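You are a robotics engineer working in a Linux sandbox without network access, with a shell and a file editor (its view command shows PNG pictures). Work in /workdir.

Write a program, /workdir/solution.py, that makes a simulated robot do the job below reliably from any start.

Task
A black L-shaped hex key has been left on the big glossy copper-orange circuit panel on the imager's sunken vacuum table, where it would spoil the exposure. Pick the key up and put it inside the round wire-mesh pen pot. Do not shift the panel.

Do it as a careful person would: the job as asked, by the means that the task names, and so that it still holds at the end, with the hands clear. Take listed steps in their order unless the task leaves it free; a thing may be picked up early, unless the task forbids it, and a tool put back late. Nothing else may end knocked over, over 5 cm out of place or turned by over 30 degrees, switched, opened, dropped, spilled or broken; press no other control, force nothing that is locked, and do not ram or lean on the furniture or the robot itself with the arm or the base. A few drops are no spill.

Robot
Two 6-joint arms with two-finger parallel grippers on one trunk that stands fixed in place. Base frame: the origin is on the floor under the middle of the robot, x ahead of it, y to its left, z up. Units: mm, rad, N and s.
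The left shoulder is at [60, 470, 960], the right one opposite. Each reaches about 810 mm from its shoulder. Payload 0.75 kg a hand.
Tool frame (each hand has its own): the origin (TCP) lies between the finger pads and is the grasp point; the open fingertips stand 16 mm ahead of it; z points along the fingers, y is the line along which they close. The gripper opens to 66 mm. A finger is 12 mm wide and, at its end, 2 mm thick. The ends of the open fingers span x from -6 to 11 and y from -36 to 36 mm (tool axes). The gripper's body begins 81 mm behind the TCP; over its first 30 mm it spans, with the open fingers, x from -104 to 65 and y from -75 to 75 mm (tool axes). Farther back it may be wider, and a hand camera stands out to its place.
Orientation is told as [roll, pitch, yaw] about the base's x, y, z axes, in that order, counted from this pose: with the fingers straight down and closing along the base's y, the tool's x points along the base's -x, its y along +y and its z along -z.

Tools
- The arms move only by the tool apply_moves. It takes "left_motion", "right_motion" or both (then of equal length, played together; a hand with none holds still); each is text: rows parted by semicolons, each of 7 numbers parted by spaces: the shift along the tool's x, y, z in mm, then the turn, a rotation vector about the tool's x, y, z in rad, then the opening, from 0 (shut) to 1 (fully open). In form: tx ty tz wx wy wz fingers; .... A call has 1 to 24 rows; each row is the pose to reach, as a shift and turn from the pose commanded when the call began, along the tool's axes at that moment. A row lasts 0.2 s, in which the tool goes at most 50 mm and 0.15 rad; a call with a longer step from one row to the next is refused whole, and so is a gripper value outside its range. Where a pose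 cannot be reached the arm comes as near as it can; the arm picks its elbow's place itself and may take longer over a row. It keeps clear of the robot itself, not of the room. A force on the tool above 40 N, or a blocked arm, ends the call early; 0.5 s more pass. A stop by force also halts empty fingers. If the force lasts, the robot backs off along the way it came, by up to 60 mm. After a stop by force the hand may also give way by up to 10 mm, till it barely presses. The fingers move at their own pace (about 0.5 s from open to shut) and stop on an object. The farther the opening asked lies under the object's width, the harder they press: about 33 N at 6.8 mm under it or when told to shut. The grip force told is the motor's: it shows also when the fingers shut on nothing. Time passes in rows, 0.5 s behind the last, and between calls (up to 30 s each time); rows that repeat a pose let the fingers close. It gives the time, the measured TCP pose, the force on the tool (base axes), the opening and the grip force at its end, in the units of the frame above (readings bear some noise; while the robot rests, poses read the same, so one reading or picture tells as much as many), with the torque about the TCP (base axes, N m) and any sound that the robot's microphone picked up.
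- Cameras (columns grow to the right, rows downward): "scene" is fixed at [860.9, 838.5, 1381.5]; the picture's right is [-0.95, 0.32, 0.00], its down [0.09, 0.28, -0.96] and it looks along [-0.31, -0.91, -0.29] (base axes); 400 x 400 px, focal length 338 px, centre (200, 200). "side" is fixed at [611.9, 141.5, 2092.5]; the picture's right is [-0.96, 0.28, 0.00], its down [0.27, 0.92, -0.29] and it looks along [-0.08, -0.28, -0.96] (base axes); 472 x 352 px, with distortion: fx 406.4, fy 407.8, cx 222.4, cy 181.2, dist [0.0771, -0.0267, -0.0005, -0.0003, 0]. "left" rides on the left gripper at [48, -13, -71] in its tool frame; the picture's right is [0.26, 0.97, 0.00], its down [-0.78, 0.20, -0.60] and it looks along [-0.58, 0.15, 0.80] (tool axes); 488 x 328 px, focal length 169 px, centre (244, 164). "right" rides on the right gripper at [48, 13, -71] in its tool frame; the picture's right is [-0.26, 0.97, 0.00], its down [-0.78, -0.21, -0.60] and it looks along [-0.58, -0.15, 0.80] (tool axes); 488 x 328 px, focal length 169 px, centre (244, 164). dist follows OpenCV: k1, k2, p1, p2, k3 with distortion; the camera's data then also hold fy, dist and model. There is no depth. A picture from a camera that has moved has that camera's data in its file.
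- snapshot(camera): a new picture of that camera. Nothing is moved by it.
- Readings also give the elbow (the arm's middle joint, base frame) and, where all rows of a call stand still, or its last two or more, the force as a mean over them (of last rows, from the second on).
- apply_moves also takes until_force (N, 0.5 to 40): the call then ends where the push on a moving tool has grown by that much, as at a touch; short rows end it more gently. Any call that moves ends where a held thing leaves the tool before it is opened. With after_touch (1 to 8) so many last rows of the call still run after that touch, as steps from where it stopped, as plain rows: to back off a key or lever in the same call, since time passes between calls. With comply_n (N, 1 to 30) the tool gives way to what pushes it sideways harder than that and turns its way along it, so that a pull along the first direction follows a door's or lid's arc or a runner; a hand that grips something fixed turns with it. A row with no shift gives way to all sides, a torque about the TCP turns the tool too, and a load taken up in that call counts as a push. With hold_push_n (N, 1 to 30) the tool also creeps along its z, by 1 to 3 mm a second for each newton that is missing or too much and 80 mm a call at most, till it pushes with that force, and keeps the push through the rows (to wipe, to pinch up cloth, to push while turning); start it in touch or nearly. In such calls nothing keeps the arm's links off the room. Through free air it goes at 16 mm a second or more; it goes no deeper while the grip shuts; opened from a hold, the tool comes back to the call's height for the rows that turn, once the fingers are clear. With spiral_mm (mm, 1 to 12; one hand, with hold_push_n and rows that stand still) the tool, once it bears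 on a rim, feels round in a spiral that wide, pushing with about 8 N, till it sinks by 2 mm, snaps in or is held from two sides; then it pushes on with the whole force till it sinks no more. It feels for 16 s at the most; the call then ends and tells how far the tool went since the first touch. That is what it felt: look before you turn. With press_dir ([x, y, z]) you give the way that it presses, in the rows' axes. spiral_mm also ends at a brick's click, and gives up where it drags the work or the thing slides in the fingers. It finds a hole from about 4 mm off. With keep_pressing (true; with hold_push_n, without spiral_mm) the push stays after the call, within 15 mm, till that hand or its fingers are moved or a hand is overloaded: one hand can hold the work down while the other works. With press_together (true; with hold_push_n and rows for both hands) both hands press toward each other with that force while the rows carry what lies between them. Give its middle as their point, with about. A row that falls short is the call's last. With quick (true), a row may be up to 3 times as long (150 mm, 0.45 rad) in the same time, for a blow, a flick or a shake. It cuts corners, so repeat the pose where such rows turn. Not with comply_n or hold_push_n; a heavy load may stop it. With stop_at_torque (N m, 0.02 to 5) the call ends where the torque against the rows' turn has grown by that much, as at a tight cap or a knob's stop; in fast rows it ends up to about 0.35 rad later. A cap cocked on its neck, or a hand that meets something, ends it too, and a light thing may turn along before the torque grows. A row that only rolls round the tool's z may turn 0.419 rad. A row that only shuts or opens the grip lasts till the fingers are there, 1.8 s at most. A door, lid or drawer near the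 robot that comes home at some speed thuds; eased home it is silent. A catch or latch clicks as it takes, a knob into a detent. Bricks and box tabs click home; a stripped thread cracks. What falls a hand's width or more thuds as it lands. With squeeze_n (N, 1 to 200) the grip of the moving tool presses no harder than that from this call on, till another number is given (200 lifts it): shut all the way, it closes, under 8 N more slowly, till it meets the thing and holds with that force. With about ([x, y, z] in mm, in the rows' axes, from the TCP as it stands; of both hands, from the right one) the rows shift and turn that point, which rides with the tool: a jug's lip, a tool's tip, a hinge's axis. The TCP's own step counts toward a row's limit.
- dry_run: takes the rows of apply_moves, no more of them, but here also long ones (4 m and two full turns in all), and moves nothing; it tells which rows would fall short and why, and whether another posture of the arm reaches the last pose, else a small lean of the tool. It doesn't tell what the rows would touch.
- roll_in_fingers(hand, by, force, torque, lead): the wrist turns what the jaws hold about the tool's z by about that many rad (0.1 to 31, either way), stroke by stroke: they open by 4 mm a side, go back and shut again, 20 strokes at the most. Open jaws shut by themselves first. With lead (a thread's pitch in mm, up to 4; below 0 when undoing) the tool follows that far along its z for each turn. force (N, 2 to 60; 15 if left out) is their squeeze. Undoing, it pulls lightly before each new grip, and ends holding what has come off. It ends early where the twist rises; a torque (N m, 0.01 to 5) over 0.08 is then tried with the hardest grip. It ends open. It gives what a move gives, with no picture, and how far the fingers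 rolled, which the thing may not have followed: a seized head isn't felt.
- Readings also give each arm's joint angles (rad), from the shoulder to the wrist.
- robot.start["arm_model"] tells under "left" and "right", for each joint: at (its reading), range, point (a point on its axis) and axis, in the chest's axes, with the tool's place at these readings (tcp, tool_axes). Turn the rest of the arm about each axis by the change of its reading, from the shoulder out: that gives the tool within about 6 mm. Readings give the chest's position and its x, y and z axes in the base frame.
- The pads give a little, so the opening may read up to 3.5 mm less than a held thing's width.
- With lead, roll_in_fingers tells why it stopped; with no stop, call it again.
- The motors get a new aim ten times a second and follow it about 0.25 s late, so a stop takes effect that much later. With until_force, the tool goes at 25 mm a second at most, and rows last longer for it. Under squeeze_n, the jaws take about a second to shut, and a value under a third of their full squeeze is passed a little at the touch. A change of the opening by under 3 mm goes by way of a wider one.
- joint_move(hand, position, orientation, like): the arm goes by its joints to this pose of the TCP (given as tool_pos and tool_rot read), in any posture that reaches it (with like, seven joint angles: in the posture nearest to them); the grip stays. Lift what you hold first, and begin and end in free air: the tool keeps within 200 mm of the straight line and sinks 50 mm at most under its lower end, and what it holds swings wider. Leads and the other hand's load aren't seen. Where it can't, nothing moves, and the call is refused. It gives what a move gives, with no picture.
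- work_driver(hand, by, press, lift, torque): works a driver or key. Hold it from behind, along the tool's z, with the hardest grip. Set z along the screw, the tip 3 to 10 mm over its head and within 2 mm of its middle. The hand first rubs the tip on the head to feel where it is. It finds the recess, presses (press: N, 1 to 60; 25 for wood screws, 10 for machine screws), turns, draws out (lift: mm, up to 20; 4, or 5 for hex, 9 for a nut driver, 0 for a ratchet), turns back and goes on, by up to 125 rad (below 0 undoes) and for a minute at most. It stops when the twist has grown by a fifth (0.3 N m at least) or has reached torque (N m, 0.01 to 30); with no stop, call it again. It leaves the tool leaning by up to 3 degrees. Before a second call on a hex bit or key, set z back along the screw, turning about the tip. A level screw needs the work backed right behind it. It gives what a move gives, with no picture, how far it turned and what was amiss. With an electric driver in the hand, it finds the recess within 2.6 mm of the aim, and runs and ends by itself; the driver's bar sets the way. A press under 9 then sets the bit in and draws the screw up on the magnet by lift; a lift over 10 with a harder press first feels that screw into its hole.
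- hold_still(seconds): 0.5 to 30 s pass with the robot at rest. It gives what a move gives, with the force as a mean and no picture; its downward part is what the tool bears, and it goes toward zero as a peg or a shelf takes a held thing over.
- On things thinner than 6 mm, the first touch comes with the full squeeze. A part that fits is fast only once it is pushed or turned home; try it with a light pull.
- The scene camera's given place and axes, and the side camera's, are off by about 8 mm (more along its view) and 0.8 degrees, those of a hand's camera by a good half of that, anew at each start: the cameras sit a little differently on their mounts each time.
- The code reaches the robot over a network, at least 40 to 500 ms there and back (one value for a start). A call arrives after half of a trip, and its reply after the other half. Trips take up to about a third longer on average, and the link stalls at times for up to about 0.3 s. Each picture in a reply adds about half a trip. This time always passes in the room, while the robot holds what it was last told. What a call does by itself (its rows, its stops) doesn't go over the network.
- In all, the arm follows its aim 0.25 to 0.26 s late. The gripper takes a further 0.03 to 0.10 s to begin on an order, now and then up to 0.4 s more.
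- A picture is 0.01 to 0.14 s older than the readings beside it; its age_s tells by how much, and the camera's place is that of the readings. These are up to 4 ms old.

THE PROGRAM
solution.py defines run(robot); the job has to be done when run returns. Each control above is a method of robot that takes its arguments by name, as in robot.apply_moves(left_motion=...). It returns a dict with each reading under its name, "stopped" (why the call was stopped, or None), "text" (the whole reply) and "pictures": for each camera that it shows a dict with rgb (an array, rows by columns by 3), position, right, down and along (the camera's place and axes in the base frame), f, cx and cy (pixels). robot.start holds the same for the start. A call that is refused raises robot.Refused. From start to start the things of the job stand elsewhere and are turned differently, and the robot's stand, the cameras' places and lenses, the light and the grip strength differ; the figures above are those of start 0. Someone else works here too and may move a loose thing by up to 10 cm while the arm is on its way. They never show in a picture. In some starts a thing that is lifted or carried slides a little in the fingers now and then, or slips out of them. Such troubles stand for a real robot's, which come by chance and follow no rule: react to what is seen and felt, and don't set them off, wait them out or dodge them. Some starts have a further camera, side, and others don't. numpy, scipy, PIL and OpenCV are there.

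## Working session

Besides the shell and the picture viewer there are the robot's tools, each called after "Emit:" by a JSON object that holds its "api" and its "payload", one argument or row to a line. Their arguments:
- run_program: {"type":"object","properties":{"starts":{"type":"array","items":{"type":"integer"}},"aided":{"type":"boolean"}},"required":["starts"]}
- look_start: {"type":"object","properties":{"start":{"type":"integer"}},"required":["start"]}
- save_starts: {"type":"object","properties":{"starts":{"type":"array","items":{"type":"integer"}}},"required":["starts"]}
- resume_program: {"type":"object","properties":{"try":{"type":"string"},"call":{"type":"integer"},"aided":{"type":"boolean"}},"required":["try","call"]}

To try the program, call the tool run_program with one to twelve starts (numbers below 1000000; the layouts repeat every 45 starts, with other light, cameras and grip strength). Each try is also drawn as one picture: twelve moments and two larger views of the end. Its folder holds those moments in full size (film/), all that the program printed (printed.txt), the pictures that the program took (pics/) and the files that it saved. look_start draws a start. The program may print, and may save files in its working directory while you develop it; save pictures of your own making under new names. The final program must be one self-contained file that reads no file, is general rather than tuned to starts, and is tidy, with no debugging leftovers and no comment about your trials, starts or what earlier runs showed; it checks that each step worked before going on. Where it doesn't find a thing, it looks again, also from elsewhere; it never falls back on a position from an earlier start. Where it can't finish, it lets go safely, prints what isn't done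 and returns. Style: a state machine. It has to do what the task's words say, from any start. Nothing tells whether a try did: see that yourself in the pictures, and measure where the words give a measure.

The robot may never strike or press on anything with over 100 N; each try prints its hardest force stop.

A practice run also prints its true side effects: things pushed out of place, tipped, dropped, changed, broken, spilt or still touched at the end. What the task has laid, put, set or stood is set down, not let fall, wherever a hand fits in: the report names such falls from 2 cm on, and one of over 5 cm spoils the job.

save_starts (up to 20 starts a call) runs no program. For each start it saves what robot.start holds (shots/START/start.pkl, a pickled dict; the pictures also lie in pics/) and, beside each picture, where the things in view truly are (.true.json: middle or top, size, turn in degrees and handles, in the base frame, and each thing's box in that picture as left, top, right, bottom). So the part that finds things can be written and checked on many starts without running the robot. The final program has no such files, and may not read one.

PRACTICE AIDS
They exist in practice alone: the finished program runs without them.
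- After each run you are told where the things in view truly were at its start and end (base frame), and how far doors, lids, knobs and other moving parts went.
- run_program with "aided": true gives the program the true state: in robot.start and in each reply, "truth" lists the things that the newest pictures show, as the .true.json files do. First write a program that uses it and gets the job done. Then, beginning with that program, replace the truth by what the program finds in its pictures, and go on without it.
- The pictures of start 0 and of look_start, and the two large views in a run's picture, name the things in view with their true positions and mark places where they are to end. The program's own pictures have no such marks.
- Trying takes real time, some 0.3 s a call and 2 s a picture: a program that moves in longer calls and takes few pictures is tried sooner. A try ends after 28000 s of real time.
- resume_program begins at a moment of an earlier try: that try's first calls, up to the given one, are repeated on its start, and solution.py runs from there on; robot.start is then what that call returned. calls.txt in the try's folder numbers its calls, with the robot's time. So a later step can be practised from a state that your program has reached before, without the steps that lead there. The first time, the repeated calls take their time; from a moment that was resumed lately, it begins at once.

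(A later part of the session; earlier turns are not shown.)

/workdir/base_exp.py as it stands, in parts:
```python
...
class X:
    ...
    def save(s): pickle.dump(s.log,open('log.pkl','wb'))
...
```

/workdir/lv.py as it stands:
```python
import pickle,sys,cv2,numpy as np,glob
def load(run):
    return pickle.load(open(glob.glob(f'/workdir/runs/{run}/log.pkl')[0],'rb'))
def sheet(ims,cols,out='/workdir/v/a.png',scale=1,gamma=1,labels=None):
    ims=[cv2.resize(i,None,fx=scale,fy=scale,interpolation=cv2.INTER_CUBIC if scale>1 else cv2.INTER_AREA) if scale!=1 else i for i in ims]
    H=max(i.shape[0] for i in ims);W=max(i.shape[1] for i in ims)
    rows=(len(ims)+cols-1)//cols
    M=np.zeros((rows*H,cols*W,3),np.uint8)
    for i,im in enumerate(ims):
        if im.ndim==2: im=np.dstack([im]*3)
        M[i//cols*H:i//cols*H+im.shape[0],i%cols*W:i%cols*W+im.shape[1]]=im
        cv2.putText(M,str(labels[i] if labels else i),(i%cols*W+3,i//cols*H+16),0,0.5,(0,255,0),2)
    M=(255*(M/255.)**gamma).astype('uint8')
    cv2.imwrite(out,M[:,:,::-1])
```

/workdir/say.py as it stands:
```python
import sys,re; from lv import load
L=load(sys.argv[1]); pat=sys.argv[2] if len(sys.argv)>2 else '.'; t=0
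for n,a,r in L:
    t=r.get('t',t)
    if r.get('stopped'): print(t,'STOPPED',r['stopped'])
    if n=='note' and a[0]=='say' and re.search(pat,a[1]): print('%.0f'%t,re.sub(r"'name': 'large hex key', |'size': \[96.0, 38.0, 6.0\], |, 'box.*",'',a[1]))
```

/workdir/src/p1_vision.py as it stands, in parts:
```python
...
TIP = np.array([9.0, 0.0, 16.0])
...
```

View /workdir/runs/013_start23/film.png

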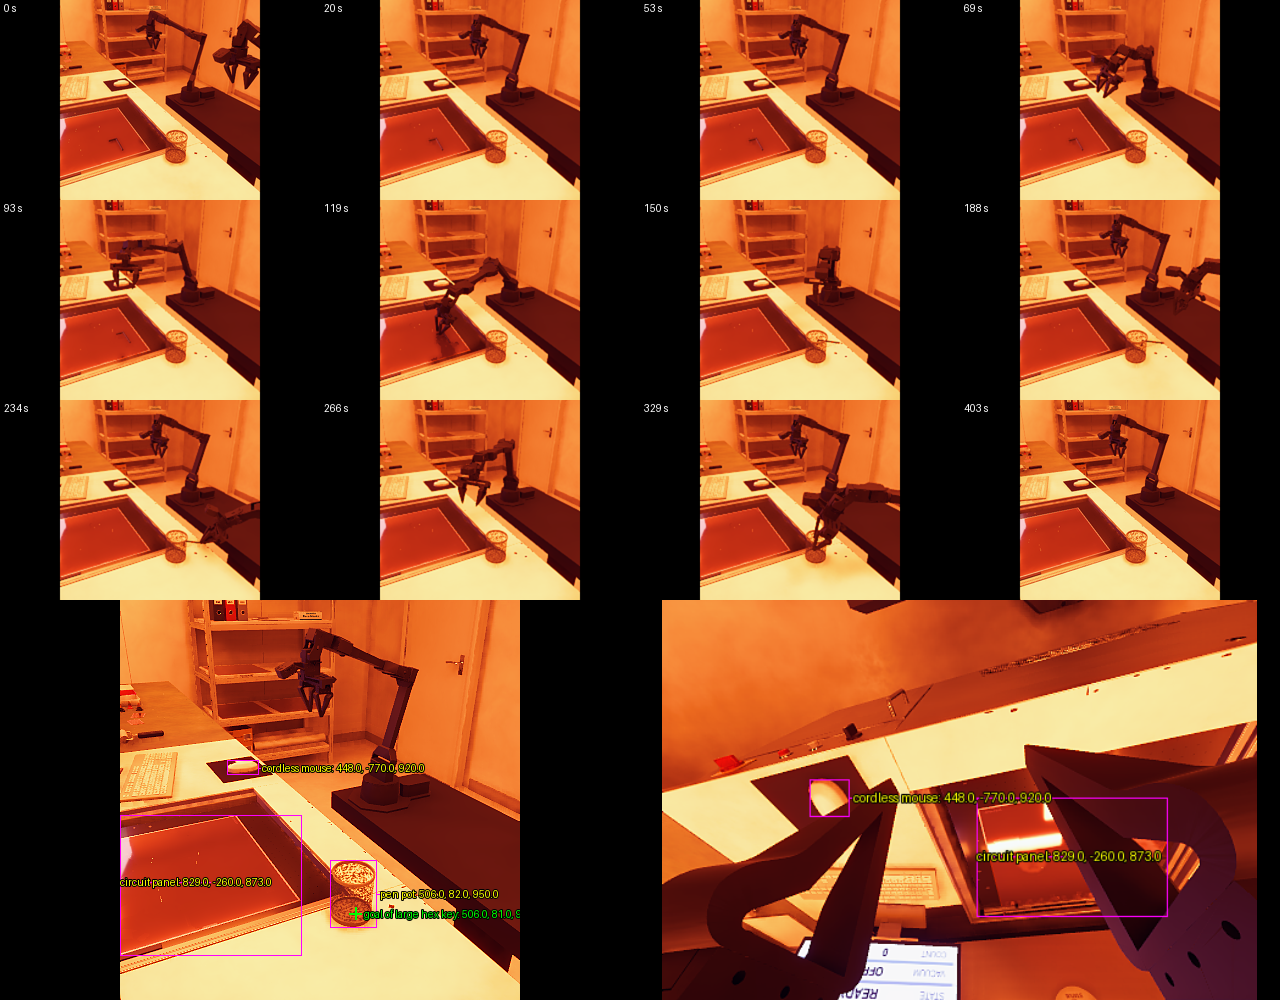

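```bash
cd /workdir && cat calls.py slips.py; python3 calls.py 013_start23 173 183; python3 calls.py 013_start23 203 210;  python3 calls.py 013_start23 232 243; python3 say.py 013_start23 | sed -n 70,100p | cut -c1-200
```

```text
import sys,numpy as np; from lv import load
np.set_printoptions(precision=1,suppress=True,linewidth=200)
L=load(sys.argv[1]); t0,t1=map(float,sys.argv[2:4]); t=0
for n,a,r in L:
    t=r.get('t',t)
    if not t0<=t<=t1: continue
    if n=='apply_moves':
        h=[k for k in a if k.endswith('motion')][0][:-7]; rows=a[h+'_motion'].split(';'); k=[x for x in r.get('truth') or [] if 'hex' in x['name']]
        print('%.1f'%t,h[0],len(rows),np.array(rows[-1].split(),float)[:3],'tcp',np.array(r[h+'_tool_pos']),'w',r[h+'_width'],'ff',r[h+'_finger_force'],'F',r[h+'_contact_force'],r['stopped'] or '',r.get('sound') or '',k and (k[0]['centre'],k[0]['yaw'],k[0]['tilt']))
        if r['stopped'] and len(sys.argv)>4: print(r['text'])
    if n=='note' and a[0]=='say': print('   ',a[1][:150])
from lv import *
import glob,os
for p in sorted(x for pat in sys.argv[1:] for x in glob.glob('runs/%s/log.pkl'%pat)):
    run=p.split('/')[1]; L=load(run); last=None; t0=None; held=[]
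    for n,a,r in L:
        if n!='apply_moves': continue
        h=[k for k in a if k.endswith('motion')][0][:-7]; w=r[h+'_width']; k=[x for x in r.get('truth') or [] if 'hex' in x['name']]
        op=float(a[h+'_motion'].split()[-1])
        if op==0 and 3<w<8:
            if last is None: t0=r['t']
            last=(r['t'],r[h+'_tool_pos'],k and (k[0]['centre'],k[0]['yaw']))
        else:
            if last and op==0: print(run,'grasped',t0,'last held',last,'-> t',r['t'],r[h+'_tool_pos'],k and (k[0]['centre'],k[0]['yaw'],k[0]['tilt']),(r['stopped'] or '')[:20],r.get('sound'))
            last=None
174.0 l 4 [-9.   0.7 -8.5] tcp [367.5  25.2 921.4] w 33.8 ff 0.0 F [3.0, 0.3, -1.1]   ([414.0, 33.0, 903.0], -39.0, 0)
    touched [-0.   0.9  3.2] F [3.0, 0.3, -1.1]
    refit [429. -27. 905.] 142 -1 s0.60 TRUE [414.0, 33.0, 903.0] yaw -39.0 tilt 0
175.5 l 3 [0. 0. 0.] tcp [366.9  24.6 921.7] w 4.8 ff 31.0 F [0.7, -2.2, -0.7]   ([416.0, 36.0, 903.0], -38.0, 0)
177.3 l 6 [-33.2   2.5 -31.4] tcp [365.   27.7 948.6] w 4.8 ff 31.5 F [0.5, 0.9, -9.5]   ([411.0, 38.0, 928.0], -38.0, 1)
178.0 l 1 [-5.1  0.4 -4.8] tcp [364.8  27.7 956.2] w 4.8 ff 31.4 F [0.2, 0.9, -9.8]   ([410.0, 38.0, 936.0], -39.0, 1)
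    STATE carry_to_pot
    insertion 0.1s ('leans', [40, 40], 'room', 11.5)
180.1 l 24 [ -84.3  100.7 -114. ] tcp [ 366.4   26.7 1026.5] w 0.0 ff 23.7 F [1.4, -2.3, 6.5] stopped in row 7 (left hand): the held thing left the tool; the commanded pose is now the measured one  ([399.0, 44.0, 903.0], -37.0, 0)
    EXC carry_to_pot Slipped()
    STATE recover
181.5 l 3 [0. 0. 0.] tcp [ 365.9   26.2 1024. ] w 12.0 ff 0.0 F [1.3, -3.7, 4.7]   ([399.0, 44.0, 903.0], -37.0, 0)
    STATE find_key
183.0 l 5 [-55.4   4.6 -54.8] tcp [ 366.9   23.5 1079.6] w 12.0 ff 0.0 F [-0.1, 0.2, -8.8]   ([399.0, 44.0, 903.0], -37.0, 0)
203.0 l 1 [ 1.8 -0.1  1.7] tcp [350.4  34.8 921.2] w 33.8 ff 0.0 F [-1.3, -0.7, 9.0]   ([399.0, 44.0, 903.0], -37.0, 0)
203.8 l 1 [-3.4  0.2 -3.2] tcp [350.6  35.  921.2] w 33.8 ff 0.1 F [1.1, 0.8, 3.1]   ([399.0, 44.0, 903.0], -37.0, 0)
    touched [ 2.7 -0.9  2.2] F [1.1, 0.8, 3.1]
    refit [413. -16. 904.] 143 -1 s0.63 TRUE [399.0, 44.0, 903.0] yaw -37.0 tilt 0
205.3 l 3 [0. 0. 0.] tcp [347.4  32.8 921.1] w 4.8 ff 31.5 F [-1.0, -2.9, 3.8]   ([399.0, 44.0, 903.0], -37.0, 1)
207.1 l 6 [-33.7   2.3 -31.7] tcp [345.8  38.5 944. ] w 0.0 ff 24.2 F [-0.5, 0.5, -8.1]   ([392.0, 50.0, 903.0], -37.0, 0)
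    EXC pinch Slipped()
    STATE recover
208.5 l 3 [0. 0. 0.] tcp [346.2  38.4 945.4] w 12.0 ff 0.1 F [0.3, -0.3, -7.2]   ([392.0, 50.0, 903.0], -37.0, 0)
209.8 l 4 [-16.2   1.1 -15.2] tcp [346.8  37.7 965.9] w 12.0 ff 0.0 F [0.8, 1.0, -9.5]   ([392.0, 50.0, 903.0], -37.0, 0)
    STATE find_key
232.7 l 1 [-3.3  0.2 -3.1] tcp [342.5  40.7 921.2] w 34.0 ff 0.7 F [1.7, -2.4, 2.3]   ([392.0, 50.0, 903.0], -37.0, 0)
    touched [ 1.8 -1.   1.4] F [1.7, -2.4, 2.3]
    refit [404.  -8. 905.] 143 -1 s0.62 TRUE [392.0, 50.0, 903.0] yaw -37.0 tilt 0
234.2 l 3 [0. 0. 0.] tcp [340.1  39.3 921.1] w 4.8 ff 31.0 F [-0.7, -4.4, 4.3]   ([392.0, 50.0, 903.0], -37.0, 0)
236.0 l 6 [-33.6   2.2 -31.8] tcp [339.3  44.2 945.3] w 4.8 ff 31.1 F [-0.1, 0.2, -9.4]   ([387.0, 54.0, 924.0], -37.0, 4)
237.1 l 2 [-7.5  0.5 -7.1] tcp [339.8  44.8 955.3] w 4.8 ff 30.9 F [1.8, -0.1, -8.1]   ([387.0, 55.0, 934.0], -37.0, 4)
    STATE carry_to_pot
    insertion 0.1s ('leans', [40, 40], 'room', 11.5)
240.1 l 24 [-88.2 106.5 -93. ] tcp [ 355.    57.9 1061.6] w 0.0 ff 23.8 F [3.2, -5.0, 5.5] stopped in row 12 (left hand): the held thing left the tool; the commanded pose is now the measured one  ([169.0, 150.0, 33.0], 34.0, 90)
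    EXC carry_to_pot Slipped()
    STATE recover
241.5 l 3 [0. 0. 0.] tcp [ 353.7   57.2 1060.6] w 12.0 ff 0.0 F [1.4, -3.2, 3.8]   ([171.0, 147.0, 34.0], 31.0, 90)
    STATE find_key
242.4 l 2 [-28.9  -6.9 -31.1] tcp [ 353.8   57.5 1088.6] w 12.0 ff 0.0 F [-1.0, 1.8, -7.9]   ([171.0, 147.0, 34.0], 31.0, 91)
207 EXC pinch Slipped()
207 STATE recover
210 STATE find_key
215 search_key 0.8s near [419.   3. 902.] 142 -1 s0.87|[489.   4. 880.] 273 +1 s0.15|[469.  21. 899.] 82 -1 s0.10|[547.  -2. 877.] 173 -1 s0.04|[548.  -1. 876.] 175 +1 s0.03
215 STATE choose_grasp
215 grasp left L -1 45 0 True comfort 0.33
215 STATE approach
221 refit [412.  -9. 906.] 142 -1 s0.88 TRUE [392.0, 50.0, 903.0] yaw -37.0 tilt 0
223 refit [408.  -8. 905.] 143 -1 s0.78 TRUE [392.0, 50.0, 903.0] yaw -37.0 tilt 0
224 refit [408.  -8. 906.] 143 -1 s0.78 TRUE [392.0, 50.0, 903.0] yaw -37.0 tilt 0
224 STATE pinch
233 touched [ 1.8 -1.   1.4] F [1.7, -2.4, 2.3]
233 refit [404.  -8. 905.] 143 -1 s0.62 TRUE [392.0, 50.0, 903.0] yaw -37.0 tilt 0
237 STATE carry_to_pot
237 insertion 0.1s ('leans', [40, 40], 'room', 11.5)
240.1 STOPPED stopped in row 12 (left hand): the held thing left the tool; the commanded pose is now the measured one
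240 EXC carry_to_pot Slipped()
240 STATE recover
242 STATE find_key
246 search_key 0.8s near [491.   4. 880.] 270 +1 s0.20|[473.  19. 894.] 81 -1 s0.13|[539. 104. 904.] 193 +1 s0.04|[473.   3. 877.] 0 +1 s-0.19|[463.  24. 877.] 357 -1 s-0.21
250 search_key 0.8s near [345.  54. 899.] 271 +1 s0.29|[348.  55. 901.] 92 -1 s0.24|[484. -23. 878.] 3 +1 s0.08|[465. 109. 907.] 356 -1 s0.05|[459.   1. 874.] 6 +1 s-0.21
250 search_key 2.6s wide [566. -29. 876.] 350 -1 s0.16|[ 489. -100.  904.] 172 +1 s0.05|[459.  -9. 880.] 11 +1 s-0.07|[468. -81. 879.] 272 -1 s-0.08|[ 423. -109.  903.] 124 -1 s-0.14
250 search_key 2.6s wide [481. -29. 877.] 264 +1 s0.09|[479.  -4. 878.] 265 +1 s0.07|[475. -26. 877.] 355 -1 s-0.01|[471.  -6. 876.] 275 +1 s-0.05|[475.  -8. 877.] 3 -1 s-0.14
266 search_key 0.8s near [476.  22. 875.] 356 -1 s0.33|[473. -11. 875.] 358 +1 s0.20|[484.  42. 903.] 6 +1 s0.14|[557. -14. 874.] 5 -1 s0.08|[547.  13. 877.] 4 +1 s-0.21
270 search_key 0.8s near [483. -14. 875.] 3 -1 s0.19|[492.  -8. 872.] 264 +1 s0.13|[481.  15. 875.] 274 +1 s0.09|[486.  18. 871.] 3 -1 s0.06|[542.  62. 902.] 77 -1 s0.06
274 search_key 0.8s near [487. -14. 877.] 268 +1 s0.17|[557. -19. 880.] 262 -1 s0.03|[550. -25. 882.] 358 -1 s-0.02|[559. -22. 877.] 169 +1 s-0.11|[512.  18. 879.] 354 +1 s-0.33
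278 search_key 0.8s near [485. -13. 877.] 3 +1 s-0.00|[617.  -9. 879.] 183 +1 s-0.02|[504.  22. 909.] 80 -1 s-0.02|[504.  11. 877.] 3 +1 s-0.05|[537.  40. 883.] 355 +1 s-0.06
283 search_key 0.8s near [553. -43. 877.] 358 -1 s0.12|[549. -18. 880.] 3 -1 s0.08|[449. 136. 904.] 290 +1 s0.04|[558. -15. 878.] 261 -1 s0.03|[558. -16. 876.] 174 +1 s-0.03
286 search_key 0.7s near [509.  13. 876.] 257 -1 s0.02|[500. -16. 879.] 260 -1 s-0.04|[560. -11. 877.] 256 +1 s-0.06|[543. -21. 879.] 4 -1 s-0.06|[471.   6. 893.] 71 -1 s-0.08
295 search_key 0.8s near [335. 124. 906.] 341 +1 s0.29|[339. 119. 904.] 84 -1 s0.20|[316. 100. 903.] 359 -1 s0.14|[319.  43. 898.] 4 +1 s0.14|[365.  37. 900.] 1 +1 s0.05
299 search_key 0.8s near [558.  35. 895.] 9 +1 s0.08|[ 604. -101.  869.] 84 -1 s0.01|[687. -37. 872.] 176 +1 s0.01|[615. -40. 871.] 147 +1 s-0.07|[548.  16. 881.] 190 +1 s-0.23
```

```bash
cd /workdir && python3 slips.py '0*' 2>&1 | cut -c1-250 | tail -60
```

```text
Traceback (most recent call last):
  File "/workdir/slips.py", line 5, in <module>
    for n,a,r in L:
        ^^^^^
ValueError: not enough values to unpack (expected 3, got 2)
```

```bash
cd /workdir && ls runs | cut -c1-3 | sort | uniq -c | tr '\n' ' '; python3 slips.py '00[789]*' '01*' 2>&1 | cut -c1-250 | tail -60
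```

```text
      1 003       3 004       1 005       4 006       4 007      12 008       6 009       8 010       1 011      10 012       9 013 009_start1 grasped 87.6 last held (91.5, [583.9, -183.3, 955.2], ([579.0, -132.0, 940.0], -90.0)) -> t 94.2 [475.9, -184.5, 971.3] ([506.0, -140.0, 877.0], -103.0, 180) stopped in row 10 (r None
009_start6 grasped 138.5 last held (141.7, [336.4, -77.8, 956.1], ([354.0, -115.0, 956.0], -96.0)) -> t 143.7 [335.4, -78.4, 1081.5] ([300.0, 4.0, 903.0], 23.0, 0)  None
010_start6 grasped 126.3 last held (126.3, [328.6, -110.3, 904.7], ([356.0, -146.0, 903.0], -88.0)) -> t 128.5 [326.5, -108.3, 940.2] ([351.0, -141.0, 903.0], -88.0, 0)  None
012_start10 grasped 116.2 last held (116.2, [597.3, -206.5, 895.8], ([588.0, -161.0, 878.0], -83.0)) -> t 119.3 [596.3, -207.7, 946.4] ([586.0, -146.0, 878.0], -75.0, 0) stopped in row 9 (ri None
012_start15 grasped 185.8 last held (188.8, [397.4, 0.1, 956.6], ([416.0, -39.0, 947.0], -91.0)) -> t 191.6 [408.5, 56.8, 990.1] ([424.0, 8.0, 903.0], -97.0, 0) stopped in row 11 (l None
012_start15 grasped 219.3 last held (222.3, [407.0, 46.7, 955.5], ([427.0, 11.0, 946.0], -88.0)) -> t 225.1 [411.6, 66.4, 985.8] ([427.0, 95.0, 903.0], -55.0, 180) stopped in row 11 (l None
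012_start17 grasped 195.0 last held (198.6, [414.7, -85.4, 954.1], ([435.0, -120.0, 939.0], -90.0)) -> t 201.7 [425.3, 24.1, 989.4] ([442.0, -53.0, 903.0], -94.0, 0) stopped in row 11 (l None
012_start20 grasped 77.6 last held (80.8, [592.0, -127.4, 956.6], ([589.0, -90.0, 933.0], -90.0)) -> t 84.3 [390.5, -128.2, 974.6] ([443.0, -97.0, 903.0], -84.0, 0)  None
013_start23 grasped 175.5 last held (178.0, [364.8, 27.7, 956.2], ([410.0, 38.0, 936.0], -39.0)) -> t 180.1 [366.4, 26.7, 1026.5] ([399.0, 44.0, 903.0], -37.0, 0) stopped in row 7 (le None
013_start23 grasped 205.3 last held (205.3, [347.4, 32.8, 921.1], ([399.0, 44.0, 903.0], -37.0)) -> t 207.1 [345.8, 38.5, 944.0] ([392.0, 50.0, 903.0], -37.0, 0)  None
013_start23 grasped 234.2 last held (237.1, [339.8, 44.8, 955.3], ([387.0, 55.0, 934.0], -37.0)) -> t 240.1 [355.0, 57.9, 1061.6] ([169.0, 150.0, 33.0], 34.0, 90) stopped in row 12 (l None
013_start25 grasped 85.6 last held (89.7, [582.6, -145.2, 956.4], ([600.0, -131.0, 949.0], -90.0)) -> t 93.3 [405.6, -89.9, 974.7] ([449.0, -72.0, 903.0], -81.0, 0) stopped in row 15 (r None
013_start26 grasped 166.1 last held (166.1, [295.7, 175.2, 923.1], ([303.0, 140.0, 903.0], -96.0)) -> t 167.9 [295.0, 177.3, 956.8] ([302.0, 145.0, 903.0], -96.0, 0)  None
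```

```bash
cd /workdir && cat > rel.py <<'E'
from lv import *
import glob
from scipy.spatial.transform import Rotation as Ro
np.set_printoptions(precision=0,suppress=True,linewidth=250)
FD=np.diag([-1.,1,-1]);TIP=np.array([9,0,16.])
for p in sorted(x for pat in sys.argv[1:] for x in glob.glob('runs/%s/log.pkl'%pat)):
    run=p.split('/')[1]; L=load(run); cur=[]
    for n,a,r in L:
        if n!='apply_moves': continue
        h=[k for k in a if k.endswith('motion')][0][:-7]; w=r[h+'_width']; k=[x for x in r.get('truth') or [] if 'hex' in x['name']]
        op=float(a[h+'_motion'].split()[-1])
        if op==0 and 3<w<8 and k:
            R=Ro.from_euler('xyz',r[h+'_tool_rot']).as_matrix()@FD; tip=np.array(r[h+'_tool_pos'])+R@TIP
            cur.append((r['t'],(np.array(k[0]['centre'])-tip)@R,k[0]['tilt'],w,h))
        elif cur and not(op==0 and 3<w<8):
            out=[]; last=None
            for t,v,tilt,w_,h_ in cur:
                if last is None or np.linalg.norm(v-last[0])>2.2 or abs(w_-last[1])>0.25: out.append('%.0f:%s/%d/%.1f'%(t-cur[0][0],','.join('%.0f'%x for x in v),tilt,w_))
                last=(v,w_)
            print(run[:3],run[9:],cur[0][4][0],'SLIP' if op==0 else '    ','%.0fs'%(cur[-1][0]-cur[0][0]),' '.join(out)); cur=[]
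E
python3 rel.py '010*' '012*' '013*' | cut -c1-260
```

```text
010 2 r      20s 0:6,54,-14/0/5.0 3:5,52,-14/3/5.0 8:5,57,-14/2/5.0
010 2 r      15s 0:-23,-15,4/0/5.0 5:-22,-16,4/2/5.0
010 2 l      33s 0:-21,16,19/0/5.0
010 3 r      16s 0:4,53,-7/0/4.8 8:4,51,-4/3/4.8
010 3 l      76s 0:-18,15,23/0/4.8 8:-26,18,21/72/4.8
010 4 r      16s 0:-1,44,-4/0/4.8 8:1,44,-1/3/4.8
010 4 l      27s 0:-24,23,15/0/4.8 8:-27,11,29/89/4.8
010 5 r      17s 0:-17,-14,10/0/4.8
010 5 l      34s 0:-18,27,10/0/4.8 2:-20,23,11/2/4.8 9:-21,13,13/73/4.8 11:-19,14,12/85/4.8
010 6 r      15s 0:-14,-14,6/0/4.9 7:-12,-17,8/1/4.9
010 6 l SLIP 0s 0:-33,29,9/0/4.9
010 6 l      23s 0:-33,29,9/0/4.9 2:-34,26,8/1/4.9 9:-39,16,24/79/4.9 15:-38,19,28/84/4.9 23:-39,17,27/83/5.2
010 7 r      20s 0:4,46,-8/0/4.9
010 7 l      61s 0:-27,19,12/1/4.9 9:-27,12,14/71/4.9 13:-22,12,14/94/4.9 38:-21,12,14/96/4.9
010 8 r      16s 0:5,30,1/1/4.8 2:6,33,2/1/4.8 8:6,29,3/2/4.8 11:3,27,4/2/4.8
010 8 l      35s 0:-17,15,19/0/4.8 9:-24,18,20/70/4.8
010 9 r      16s 0:-9,-13,11/0/4.8
010 9 l      27s 0:-20,15,21/0/4.8 8:-23,15,21/77/4.8
012 10 r SLIP 0s 0:-1,47,-1/0/4.6
012 10 r      23s 0:-2,48,-4/0/4.6
012 10 l      40s 0:-19,10,27/0/4.6 9:-19,19,22/73/4.6 13:-23,18,21/92/4.6 20:-21,20,22/96/4.6 22:-25,21,25/93/4.6
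012 11 r      19s 0:-3,50,0/0/4.7 6:-5,51,-2/0/4.7
012 11 l      34s 0:-21,23,14/0/5.0 2:-23,20,14/2/4.7 9:-31,23,17/72/4.7 14:-28,22,17/71/4.7
012 13 r      17s 0:-9,-16,8/0/4.7
012 13 l      31s 0:-16,14,21/0/5.1 8:-21,19,21/77/5.1 11:-22,17,21/93/5.1
012 14 r      18s 0:-14,-22,1/0/4.8 7:-16,-21,3/3/4.8
012 14 l      29s 0:-24,17,18/0/5.0 9:-22,18,18/74/5.0
012 15 r      19s 0:-13,-25,-7/0/4.7 3:-14,-22,-7/3/4.7 7:-10,-24,-2/4/4.7 9:-8,-26,-2/0/4.7
012 15 l SLIP 3s 0:-30,22,17/0/4.9
012 15 l SLIP 3s 0:-28,23,16/1/4.9 2:-29,22,15/2/4.9
012 15 l      25s 0:-29,-8,19/180/4.9 8:-29,-14,27/98/4.7
012 16 r      23s 0:13,51,-10/1/5.0 10:13,52,-12/0/5.0
012 16 l      37s 0:-28,17,21/0/4.8
012 17 r      16s 0:6,41,1/0/4.8 7:6,38,4/6/4.8
012 17 l SLIP 4s 0:-27,23,14/0/4.8 2:-25,22,18/7/4.8
012 17 r      17s 0:-11,-16,1/0/4.8
012 17 l      36s 0:-25,24,14/0/4.8 9:-28,16,23/66/4.8 31:-33,15,18/59/4.8
012 18 r      16s 0:-14,-17,5/0/5.0
012 18 l      28s 0:-20,18,13/1/5.0 9:-19,16,12/69/5.0
012 19 r      19s 0:9,51,-8/1/4.9 9:9,52,-9/1/4.9
012 19 l      28s 0:-11,15,20/0/5.1 8:-23,20,15/76/5.1 14:-25,20,16/80/5.1
012 20 r SLIP 3s 0:-1,39,0/0/4.8
012 20 l      26s 0:-21,11,22/0/4.8 8:-19,16,20/92/4.8
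013 21 r      16s 0:4,40,-7/0/4.8 10:3,45,-16/5/4.8
013 21 l      33s 0:-29,24,24/0/4.8 9:-26,17,19/58/4.8 10:-22,17,20/71/4.8 30:-26,17,13/56/5.0
013 22 r      20s 0:2,47,-6/0/4.8
013 22 l      38s 0:-26,17,13/0/4.8 10:-18,13,15/77/4.8
013 23 r      17s 0:2,45,-5/0/4.8 10:1,46,-8/2/4.8
013 23 l SLIP 2s 0:-13,41,19/0/4.8 2:-12,37,19/1/4.8
013 23 l SLIP 0s 0:-15,42,20/1/4.8
013 23 l SLIP 3s 0:-16,42,21/0/4.8 2:-13,38,21/4/4.8
013 24 r      18s 0:-0,50,-1/0/4.8 8:-1,45,2/0/4.8 9:0,47,1/1/4.8
013 24 l      28s 0:-21,22,15/0/4.8 9:-18,14,13/72/4.8 17:-17,15,13/79/4.8
013 25 r SLIP 4s 0:-14,-20,-2/0/4.8
013 25 l      28s 0:-19,7,25/0/4.8 2:-20,8,25/1/4.8 8:-23,19,25/76/4.8 15:-28,17,29/82/4.8
013 26 r      16s 0:-13,-16,3/0/4.6 8:-10,-19,5/2/4.6
013 26 l SLIP 0s 0:-17,10,23/0/4.9
013 26 l      26s 0:-16,9,22/0/4.9 6:-15,17,15/78/4.9
013 27 r      19s 0:-14,-18,1/1/5.0
013 27 l      28s 0:-18,6,24/0/4.8 8:-18,9,18/76/4.8 13:-21,10,19/81/4.8
013 28 r      15s 0:4,47,-6/0/4.8 6:8,47,-5/2/4.8
013 28 l      30s 0:-24,18,15/0/4.8 8:-23,12,24/71/4.8 24:-26,13,18/62/5.1 26:-28,13,13/52/5.1 27:-28,13,12/51/4.8
013 29 r      19s 0:7,48,-8/1/5.0
013 29 l      24s 0:-24,18,19/0/5.0 9:-24,20,19/73/5.0 16:-24,21,23/78/5.0
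```

```bash
cd /workdir && grep -n -E " 17[2-9]\.| 20[3-7]\.| 23[2-7]\." runs/013_start23/calls.txt | cut -c1-200; head -3 runs/013_start23/calls.txt | cut -c1-200; python3 - <<'E'
from lv import *
L=load('013_start23')
for n,a,r in L:
    if n=='apply_moves' and 174<r['t']<181: print(r['t'],list(r['pictures']),[x for x in r['truth'] if 'hex' in x['name']]); 
    if n=='apply_moves' and 180<r['t']<181: print(r['text'])
E
```

```text
123:123 172.6 s apply_moves
124:124 174.0 s apply_moves
125:125 174.0 s snapshot
126:126 175.5 s apply_moves
127:127 177.3 s apply_moves
128:128 178.0 s apply_moves
152:152 203.0 s apply_moves
153:153 203.8 s apply_moves
154:154 203.8 s snapshot
155:155 205.3 s apply_moves
156:156 207.1 s apply_moves
181:181 232.7 s apply_moves
182:182 232.7 s snapshot
183:183 234.2 s apply_moves
184:184 236.0 s apply_moves
185:185 237.1 s apply_moves
1 2.1 s apply_moves
2 3.6 s apply_moves
3 3.6 s snapshot
175.5 [] [{'name': 'large hex key', 'centre': [416.0, 36.0, 903.0], 'size': [96.0, 38.0, 6.0], 'yaw': -38.0, 'tilt': 0, 'foot_top_z': [900.0, 906.0]}]
177.3 [] [{'name': 'large hex key', 'centre': [411.0, 38.0, 928.0], 'size': [96.0, 38.0, 6.0], 'yaw': -38.0, 'tilt': 1, 'foot_top_z': [924.0, 933.0]}]
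178.0 [] [{'name': 'large hex key', 'centre': [410.0, 38.0, 936.0], 'size': [96.0, 38.0, 6.0], 'yaw': -39.0, 'tilt': 1, 'foot_top_z': [932.0, 940.0]}]
180.1 [] [{'name': 'large hex key', 'centre': [399.0, 44.0, 903.0], 'size': [96.0, 38.0, 6.0], 'yaw': -37.0, 'tilt': 0, 'foot_top_z': [900.0, 906.0]}]
t: 180.1
left_tool_pos: [366.4, 26.7, 1026.5]
left_tool_rot: [0.084, -0.789, -0.799]
left_contact_force: [1.4, -2.3, 6.5]
left_ft_torque: [0.18, 0.17, 0.13]
left_width: 0.0
left_finger_force: 23.7
left_joint angles: [1.065, 0.188, 0.0, 1.642, -0.482, 0.613, 0.595]
left_elbow: [114.8, 369.9, 1243.9]
right_tool_pos: [309.2, -467.5, 1173.4]
right_tool_rot: [-0.038, -0.005, 0.045]
right_contact_force: [1.0, -0.6, 1.0]
right_ft_torque: [-0.15, 0.05, -0.04]
right_width: 66.0
right_finger_force: 0.1
right_joint angles: [0.04, -0.298, 0.0, 1.499, -0.04, 1.937, -0.021]
right_elbow: [29.0, -471.2, 1264.0]
left joints allow a turn about the tool's z of: [3.665, -2.443]
chest position: [0.0, 0.2, 960.1]
chest axes: [[1.0, 0.0, 0.0], [0.0, 1.0, 0.0], [0.0, 0.0, 1.0]]
stopped in row 7 (left hand): the held thing left the tool; the commanded pose is now the measured one
```

```bash
cd /workdir && cat > solution.py <<'E'
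import numpy as np
from PIL import Image
def show(r):
    k=[x for x in r.get('truth') or [] if 'hex' in x['name']]
    print(r['t'],r['left_tool_pos'],r['left_tool_rot'],r['left_width'],r['left_finger_force'],k and (k[0]['centre'],k[0]['yaw'],k[0]['tilt'],k[0]['foot_top_z']),(r.get('stopped') or '')[:50])
def run(robot):
    show(robot.start)
    Image.fromarray(robot.snapshot(camera='left')['pictures']['left']['rgb']).save('a.png')
    for i in range(16):
        r=robot.hold_still(seconds=0.5); show(r)
E
```

```text
(no output)
```

Emit:
{"api": "resume_program", "payload": {
  "try": "013_start23",
  "call": 128,
  "aided": true
}}

```text
start 23: the program ran to its end; ended at 195 s after 17 calls; force stops 0; side effects: none; picture: runs/014_start23/film.png
truly, at the start (base frame, mm): large hex key middle [685.0, -130.0, 877.0], turned -90.0 degrees; pen pot middle [506.0, 82.0, 950.0], turned 144.0 degrees; circuit panel middle [829.0, -260.0, 873.0], turned -90.0 degrees; cordless mouse middle [448.0, -770.0, 920.0], turned -96.0 degrees; hard mouse mat middle [455.0, -797.0, 901.0], turned -89.0 degrees; vacuum switch middle [350.0, -720.0, 801.0], turned to 0.0 degrees (shut 0.0, open 90.0); imager start button middle [353.0, -820.0, 800.0], slid to -0.0 (shut 0.0, open 4.0)
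truly, at the end (base frame, mm): large hex key middle [403.0, 42.0, 903.0], turned -37.0 degrees; pen pot middle [506.0, 82.0, 950.0], turned 144.0 degrees; circuit panel middle [829.0, -260.0, 873.0], turned -90.0 degrees; cordless mouse middle [448.0, -770.0, 920.0], turned -96.0 degrees
truly, parts that move: vacuum switch turns from 0 (shut) to 90 (open) degrees: 0 at the start, 0 to 0 on the way, 0 at the end; imager start button slides from 0 (shut) to 4 (open) mm: -0 at the start, -0 to -0 on the way, -0 at the end; vacuum table slides from 0 (shut) to 760 (open) mm: 0 at the start, 0 to 0 on the way, 0 at the end
178.0 [364.9, 27.9, 956.1] [0.085, -0.78, -0.805] 4.8 31.0 ([410.0, 38.0, 936.0], -39.0, 1, [932.0, 940.0]) 
179.3 [365.0, 27.3, 957.4] [0.082, -0.78, -0.803] 4.8 30.8 ([411.0, 37.0, 937.0], -39.0, 1, [933.0, 941.0]) 
180.3 [365.1, 27.1, 957.9] [0.082, -0.782, -0.803] 4.8 31.0 ([411.0, 37.0, 938.0], -39.0, 1, [934.0, 942.0]) 
181.4 [365.2, 26.9, 958.5] [0.082, -0.784, -0.801] 4.8 31.7 ([411.0, 37.0, 938.0], -39.0, 1, [934.0, 942.0]) 
182.4 [365.3, 26.7, 959.0] [0.082, -0.784, -0.801] 4.8 31.2 ([411.0, 36.0, 939.0], -39.0, 1, [935.0, 943.0]) 
183.5 [365.5, 26.5, 959.4] [0.082, -0.785, -0.801] 0.0 24.3 ([403.0, 42.0, 905.0], -37.0, 3, [900.0, 911.0]) 
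184.5 [365.6, 26.4, 959.8] [0.082, -0.785, -0.801] 0.0 24.7 ([403.0, 42.0, 903.0], -37.0, 0, [900.0, 906.0]) 
185.6 [365.8, 26.3, 960.2] [0.08, -0.787, -0.801] 0.0 24.3 ([403.0, 42.0, 903.0], -37.0, 0, [900.0, 906.0]) 
186.6 [365.8, 26.2, 960.6] [0.08, -0.787, -0.801] 0.0 24.0 ([403.0, 42.0, 903.0], -37.0, 0, [900.0, 906.0]) 
187.7 [365.7, 26.2, 961.0] [0.08, -0.789, -0.801] 0.0 24.4 ([403.0, 42.0, 903.0], -37.0, 0, [900.0, 906.0]) 
188.7 [365.8, 26.2, 961.3] [0.08, -0.789, -0.801] 0.0 24.2 ([403.0, 42.0, 903.0], -37.0, 0, [900.0, 906.0]) 
189.8 [365.8, 25.9, 962.1] [0.08, -0.789, -0.801] 0.0 24.1 ([403.0, 42.0, 903.0], -37.0, 0, [900.0, 906.0]) 
190.8 [365.9, 25.8, 962.4] [0.08, -0.791, -0.8] 0.0 24.3 ([403.0, 42.0, 903.0], -37.0, 0, [900.0, 906.0]) 
191.9 [365.9, 25.9, 962.4] [0.08, -0.791, -0.8] 0.0 24.4 ([403.0, 42.0, 903.0], -37.0, 0, [900.0, 906.0]) 
192.9 [365.9, 25.9, 962.7] [0.08, -0.791, -0.8] 0.0 24.2 ([403.0, 42.0, 903.0], -37.0, 0, [900.0, 906.0]) 
194.0 [365.6, 25.9, 963.1] [0.08, -0.792, -0.799] 0.0 24.0 ([403.0, 42.0, 903.0], -37.0, 0, [900.0, 906.0]) 
195.1 [365.6, 25.9, 963.3] [0.08, -0.792, -0.799] 0.0 24.1 ([403.0, 42.0, 903.0], -37.0, 0, [900.0, 906.0])
```

```bash
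cd /workdir && cat > solution.py <<'E'
import numpy as np
from PIL import Image
from scipy.spatial.transform import Rotation as Ro
FD=np.diag([-1.,1,-1])
def show(r,tag=''):
    k=[x for x in r.get('truth') or [] if 'hex' in x['name']]
    print(tag,r['t'],r['left_tool_pos'],r['left_tool_rot'],r['left_width'],r['left_finger_force'],r['left_contact_force'],k and (k[0]['centre'],k[0]['yaw'],k[0]['tilt'],k[0]['foot_top_z']),(r.get('stopped') or '')[:50])
def run(robot):
    s=robot.start
    r=robot.hold_still(seconds=0.5)
    R=Ro.from_euler('xyz',r['left_tool_rot']).as_matrix()@FD
    def mv(d,w,n=3,tag=''):
        r=robot.apply_moves(left_motion='; '.join('%f %f %f 0 0 0 %f'%(*(np.array(d)*(i+1)/n@R),w/66) for i in range(n))); show(r,tag); return r
    show(r)
    mv([0,0,0],8.5,tag='snug')
    mv([0,0,-8],8.5,tag='press')
    Image.fromarray(robot.snapshot(camera='left')['pictures']['left']['rgb']).save('a.png')
    mv([0,0,0],0,tag='close')
    Image.fromarray(robot.snapshot(camera='left')['pictures']['left']['rgb']).save('b.png')
    mv([0,0,60],0,7,tag='lift')
    Image.fromarray(robot.snapshot(camera='left')['pictures']['left']['rgb']).save('c.png')
    for i in range(25):
        r=robot.hold_still(seconds=0.5); show(r)
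        if r['left_width']<1: break
E
```

```text
(no output)
```

Emit:
{"api": "resume_program", "payload": {
  "try": "013_start23",
  "call": 125,
  "aided": true
}}

```text
start 23: the program ran to its end; ended at 189 s after 15 calls; force stops 0; side effects: none; picture: runs/015_start23/film.png
truly, at the start (base frame, mm): large hex key middle [685.0, -130.0, 877.0], turned -90.0 degrees; pen pot middle [506.0, 82.0, 950.0], turned 144.0 degrees; circuit panel middle [829.0, -260.0, 873.0], turned -90.0 degrees; cordless mouse middle [448.0, -770.0, 920.0], turned -96.0 degrees; hard mouse mat middle [455.0, -797.0, 901.0], turned -89.0 degrees; vacuum switch middle [350.0, -720.0, 801.0], turned to 0.0 degrees (shut 0.0, open 90.0); imager start button middle [353.0, -820.0, 800.0], slid to -0.0 (shut 0.0, open 4.0)
truly, at the end (base frame, mm): large hex key middle [402.0, 45.0, 903.0], turned -38.0 degrees; pen pot middle [506.0, 82.0, 950.0], turned 144.0 degrees; circuit panel middle [829.0, -260.0, 873.0], turned -90.0 degrees; cordless mouse middle [448.0, -770.0, 920.0], turned -96.0 degrees
truly, parts that move: vacuum switch turns from 0 (shut) to 90 (open) degrees: 0 at the start, 0 to 0 on the way, 0 at the end; imager start button slides from 0 (shut) to 4 (open) mm: -0 at the start, -0 to -0 on the way, -0 at the end; vacuum table slides from 0 (shut) to 760 (open) mm: 0 at the start, 0 to 0 on the way, 0 at the end
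 175.1 [367.7, 25.3, 921.6] [0.068, -0.818, -0.787] 34.0 0.4 [2.3, -1.6, -1.2] ([414.0, 33.0, 903.0], -39.0, 0, [900.0, 906.0]) 
snug 176.5 [366.8, 24.8, 921.6] [0.071, -0.817, -0.794] 8.0 0.1 [1.7, -1.0, -0.6] ([416.0, 34.0, 903.0], -41.0, 0, [900.0, 906.0]) 
press 177.7 [367.7, 24.2, 921.4] [0.068, -0.825, -0.787] 8.0 0.2 [-1.6, 0.7, 6.4] ([416.0, 35.0, 903.0], -41.0, 0, [900.0, 906.0]) 
close 179.2 [367.7, 23.7, 921.4] [0.077, -0.829, -0.799] 4.8 31.0 [-1.1, 4.8, 3.3] ([417.0, 36.0, 903.0], -38.0, 1, [900.0, 907.0]) 
lift 181.4 [364.9, 27.8, 955.6] [0.092, -0.78, -0.807] 4.8 30.8 [0.7, 1.1, -9.1] ([410.0, 38.0, 936.0], -38.0, 2, [931.0, 940.0]) 
 182.6 [364.9, 27.3, 956.6] [0.091, -0.78, -0.807] 4.8 30.7 [0.0, -0.3, -9.0] ([410.0, 38.0, 936.0], -39.0, 2, [932.0, 941.0]) 
 183.6 [364.8, 27.0, 956.9] [0.091, -0.782, -0.807] 4.8 31.1 [0.4, -0.4, -8.6] ([410.0, 38.0, 937.0], -39.0, 1, [933.0, 941.0]) 
 184.7 [364.9, 27.1, 957.5] [0.091, -0.782, -0.807] 4.8 30.9 [1.6, -0.9, -8.0] ([410.0, 38.0, 938.0], -39.0, 1, [933.0, 942.0]) 
 185.7 [364.9, 26.9, 958.1] [0.089, -0.784, -0.805] 4.8 30.9 [1.0, -2.3, -6.4] ([410.0, 37.0, 938.0], -39.0, 1, [934.0, 942.0]) 
 186.8 [365.0, 26.8, 958.6] [0.089, -0.784, -0.805] 4.8 31.4 [0.7, -0.6, -6.0] ([410.0, 37.0, 939.0], -39.0, 1, [935.0, 943.0]) 
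 187.8 [365.1, 26.6, 959.0] [0.089, -0.786, -0.805] 4.8 30.9 [1.9, -2.5, -6.8] ([410.0, 37.0, 939.0], -39.0, 1, [935.0, 943.0]) 
 188.9 [365.1, 26.4, 959.5] [0.089, -0.786, -0.805] 0.0 24.1 [1.3, -3.0, -6.2] ([402.0, 45.0, 903.0], -38.0, 0, [900.0, 906.0])
```

```bash
cd /workdir && python3 - <<'E'
from PIL import Image
import numpy as np
ims=[Image.open('runs/015_start23/%s.png'%n) for n in 'abc']
W=Image.new('RGB',(3*520,2*500))
for i,im in enumerate(ims):
    W.paste(im.resize((520,350)),(i*520,0))
    a=np.array(im.crop((200,110,330,260)).resize((520,600),Image.BICUBIC)).astype(float)
    W.paste(Image.fromarray((255*(a/255)**0.5).astype('uint8')),(i*520,360))
W.save('v/a.png')
E
```

```text
(no output)
```

View /workdir/v/a.png

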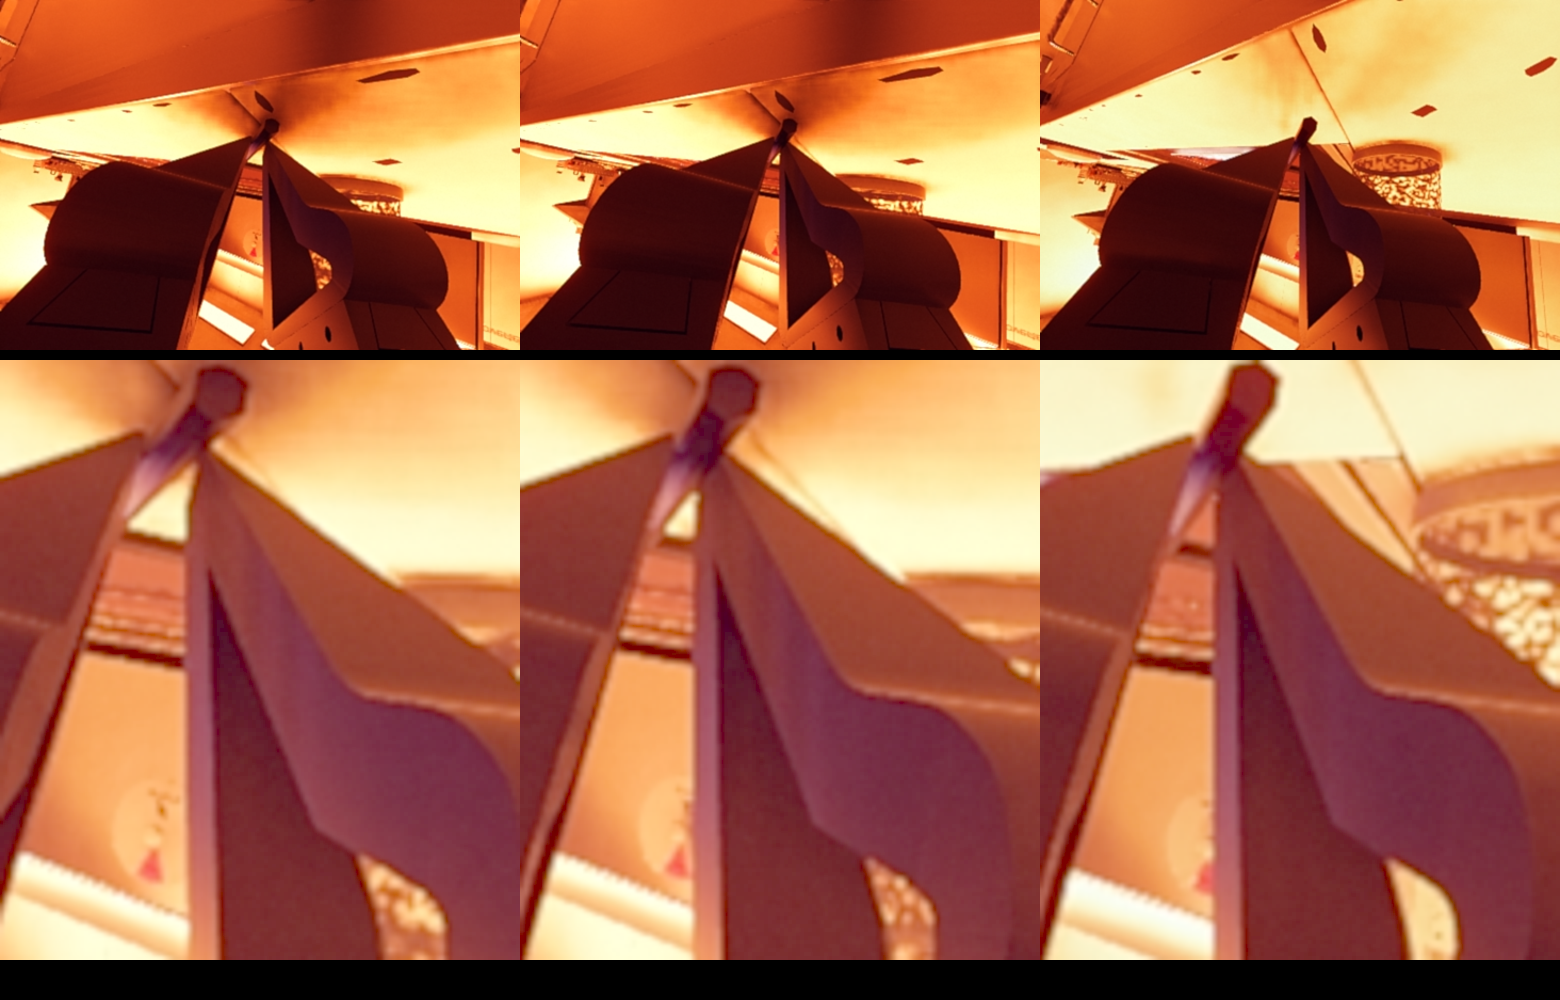

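```bash
cd /workdir && cat > solution.py <<'E'
import numpy as np
def show(r,h):
    k=[x for x in r.get('truth') or [] if 'hex' in x['name']]
    print(r['t'],r[h+'_tool_pos'],r[h+'_width'],r[h+'_finger_force'],k and (k[0]['centre'],k[0]['yaw'],k[0]['tilt'],k[0]['foot_top_z']),(r.get('stopped') or '')[:50])
def run(robot):
    h='left' if robot.start['left_width']<10 else 'right'
    for i in range(14):
        r=robot.hold_still(seconds=4); show(r,h)
        if r[h+'_width']<1: break
E
for s in 23 24 29; do python3 say.py 013_start$s 'STATE (carry|lay)'; done; python3 - <<'E'
from lv import *
for s in (23,24,29):
    L=load('013_start%d'%s); i=0
    for n,a,r in L:
        if n in('apply_moves','snapshot'): i+=1
        if n=='note' and a[0]=='say' and a[1] in('STATE carry_to_pot','STATE lay_down'): print(s,i,a[1])
E
```

```text
129 STATE lay_down
178 STATE carry_to_pot
180.1 STOPPED stopped in row 7 (left hand): the held thing left the tool; the commanded pose is now the measured one
237 STATE carry_to_pot
240.1 STOPPED stopped in row 12 (left hand): the held thing left the tool; the commanded pose is now the measured one
91 STATE lay_down
137 STATE carry_to_pot
82 STATE lay_down
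136 STATE carry_to_pot
23 84 STATE lay_down
23 128 STATE carry_to_pot
23 185 STATE carry_to_pot
24 59 STATE lay_down
24 100 STATE carry_to_pot
29 52 STATE lay_down
29 96 STATE carry_to_pot
```

Emit:
{"api": "resume_program", "payload": {
  "try": "013_start24",
  "call": 100,
  "aided": true
}}

```text
start 24: the program ran to its end; ended at 201 s after 14 calls; force stops 0; side effects: hex key is still touched; picture: runs/016_start24/film.png
truly, at the start (base frame, mm): large hex key middle [619.0, -130.0, 877.0], turned -90.0 degrees; pen pot middle [380.0, 71.0, 949.0], turned -169.0 degrees; circuit panel middle [763.0, -260.0, 873.0], turned -90.0 degrees
truly, at the end (base frame, mm): large hex key middle [352.0, -188.0, 960.0], turned -70.0 degrees; pen pot middle [380.0, 71.0, 949.0], turned -169.0 degrees; circuit panel middle [763.0, -260.0, 873.0], turned -90.0 degrees; cordless mouse middle [398.0, -770.0, 920.0], turned -96.0 degrees; vacuum table middle [713.0, -274.0, 851.0], slid to 0.0 (shut 0.0, open 760.0); hard mouse mat middle [406.0, -797.0, 901.0], turned -89.0 degrees; vacuum switch middle [300.0, -720.0, 801.0], turned to 0.0 degrees (shut 0.0, open 90.0)
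truly, parts that move: vacuum switch turns from 0 (shut) to 90 (open) degrees: 0 at the start, 0 to 0 on the way, 0 at the end; vacuum table slides from 0 (shut) to 760 (open) mm: 0 at the start, 0 to 0 on the way, 0 at the end
141.8 [322.9, -165.8, 961.5] 4.8 32.2 ([352.0, -188.0, 947.0], -69.0, 2, [943.0, 952.0]) 
146.4 [322.9, -165.9, 963.2] 4.8 32.5 ([352.0, -188.0, 949.0], -70.0, 2, [945.0, 954.0]) 
151.0 [322.7, -166.1, 964.7] 4.8 32.0 ([352.0, -188.0, 951.0], -70.0, 2, [946.0, 955.0]) 
155.5 [322.6, -166.3, 966.1] 4.8 32.2 ([352.0, -188.0, 952.0], -70.0, 2, [948.0, 957.0]) 
160.1 [322.7, -166.1, 967.3] 4.8 32.1 ([352.0, -188.0, 953.0], -70.0, 2, [949.0, 958.0]) 
164.7 [322.6, -166.1, 968.4] 4.8 32.3 ([352.0, -188.0, 955.0], -70.0, 1, [950.0, 959.0]) 
169.2 [322.6, -166.0, 969.4] 4.8 31.4 ([352.0, -188.0, 956.0], -70.0, 1, [951.0, 960.0]) 
173.8 [322.6, -165.8, 970.2] 4.8 31.8 ([352.0, -188.0, 956.0], -70.0, 1, [952.0, 961.0]) 
178.4 [322.4, -166.1, 970.7] 4.8 32.0 ([352.0, -188.0, 957.0], -70.0, 1, [953.0, 961.0]) 
182.9 [322.4, -166.0, 971.8] 4.8 32.3 ([352.0, -188.0, 958.0], -70.0, 1, [954.0, 962.0]) 
187.5 [322.6, -166.2, 972.2] 4.8 31.7 ([352.0, -188.0, 959.0], -70.0, 1, [954.0, 963.0]) 
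192.1 [322.5, -165.9, 972.7] 4.8 32.2 ([352.0, -188.0, 959.0], -70.0, 1, [955.0, 963.0]) 
196.6 [322.4, -165.9, 973.2] 4.8 31.8 ([352.0, -188.0, 960.0], -70.0, 1, [956.0, 964.0]) 
201.2 [322.4, -166.0, 973.8] 4.8 31.5 ([352.0, -188.0, 960.0], -70.0, 1, [956.0, 964.0])
```

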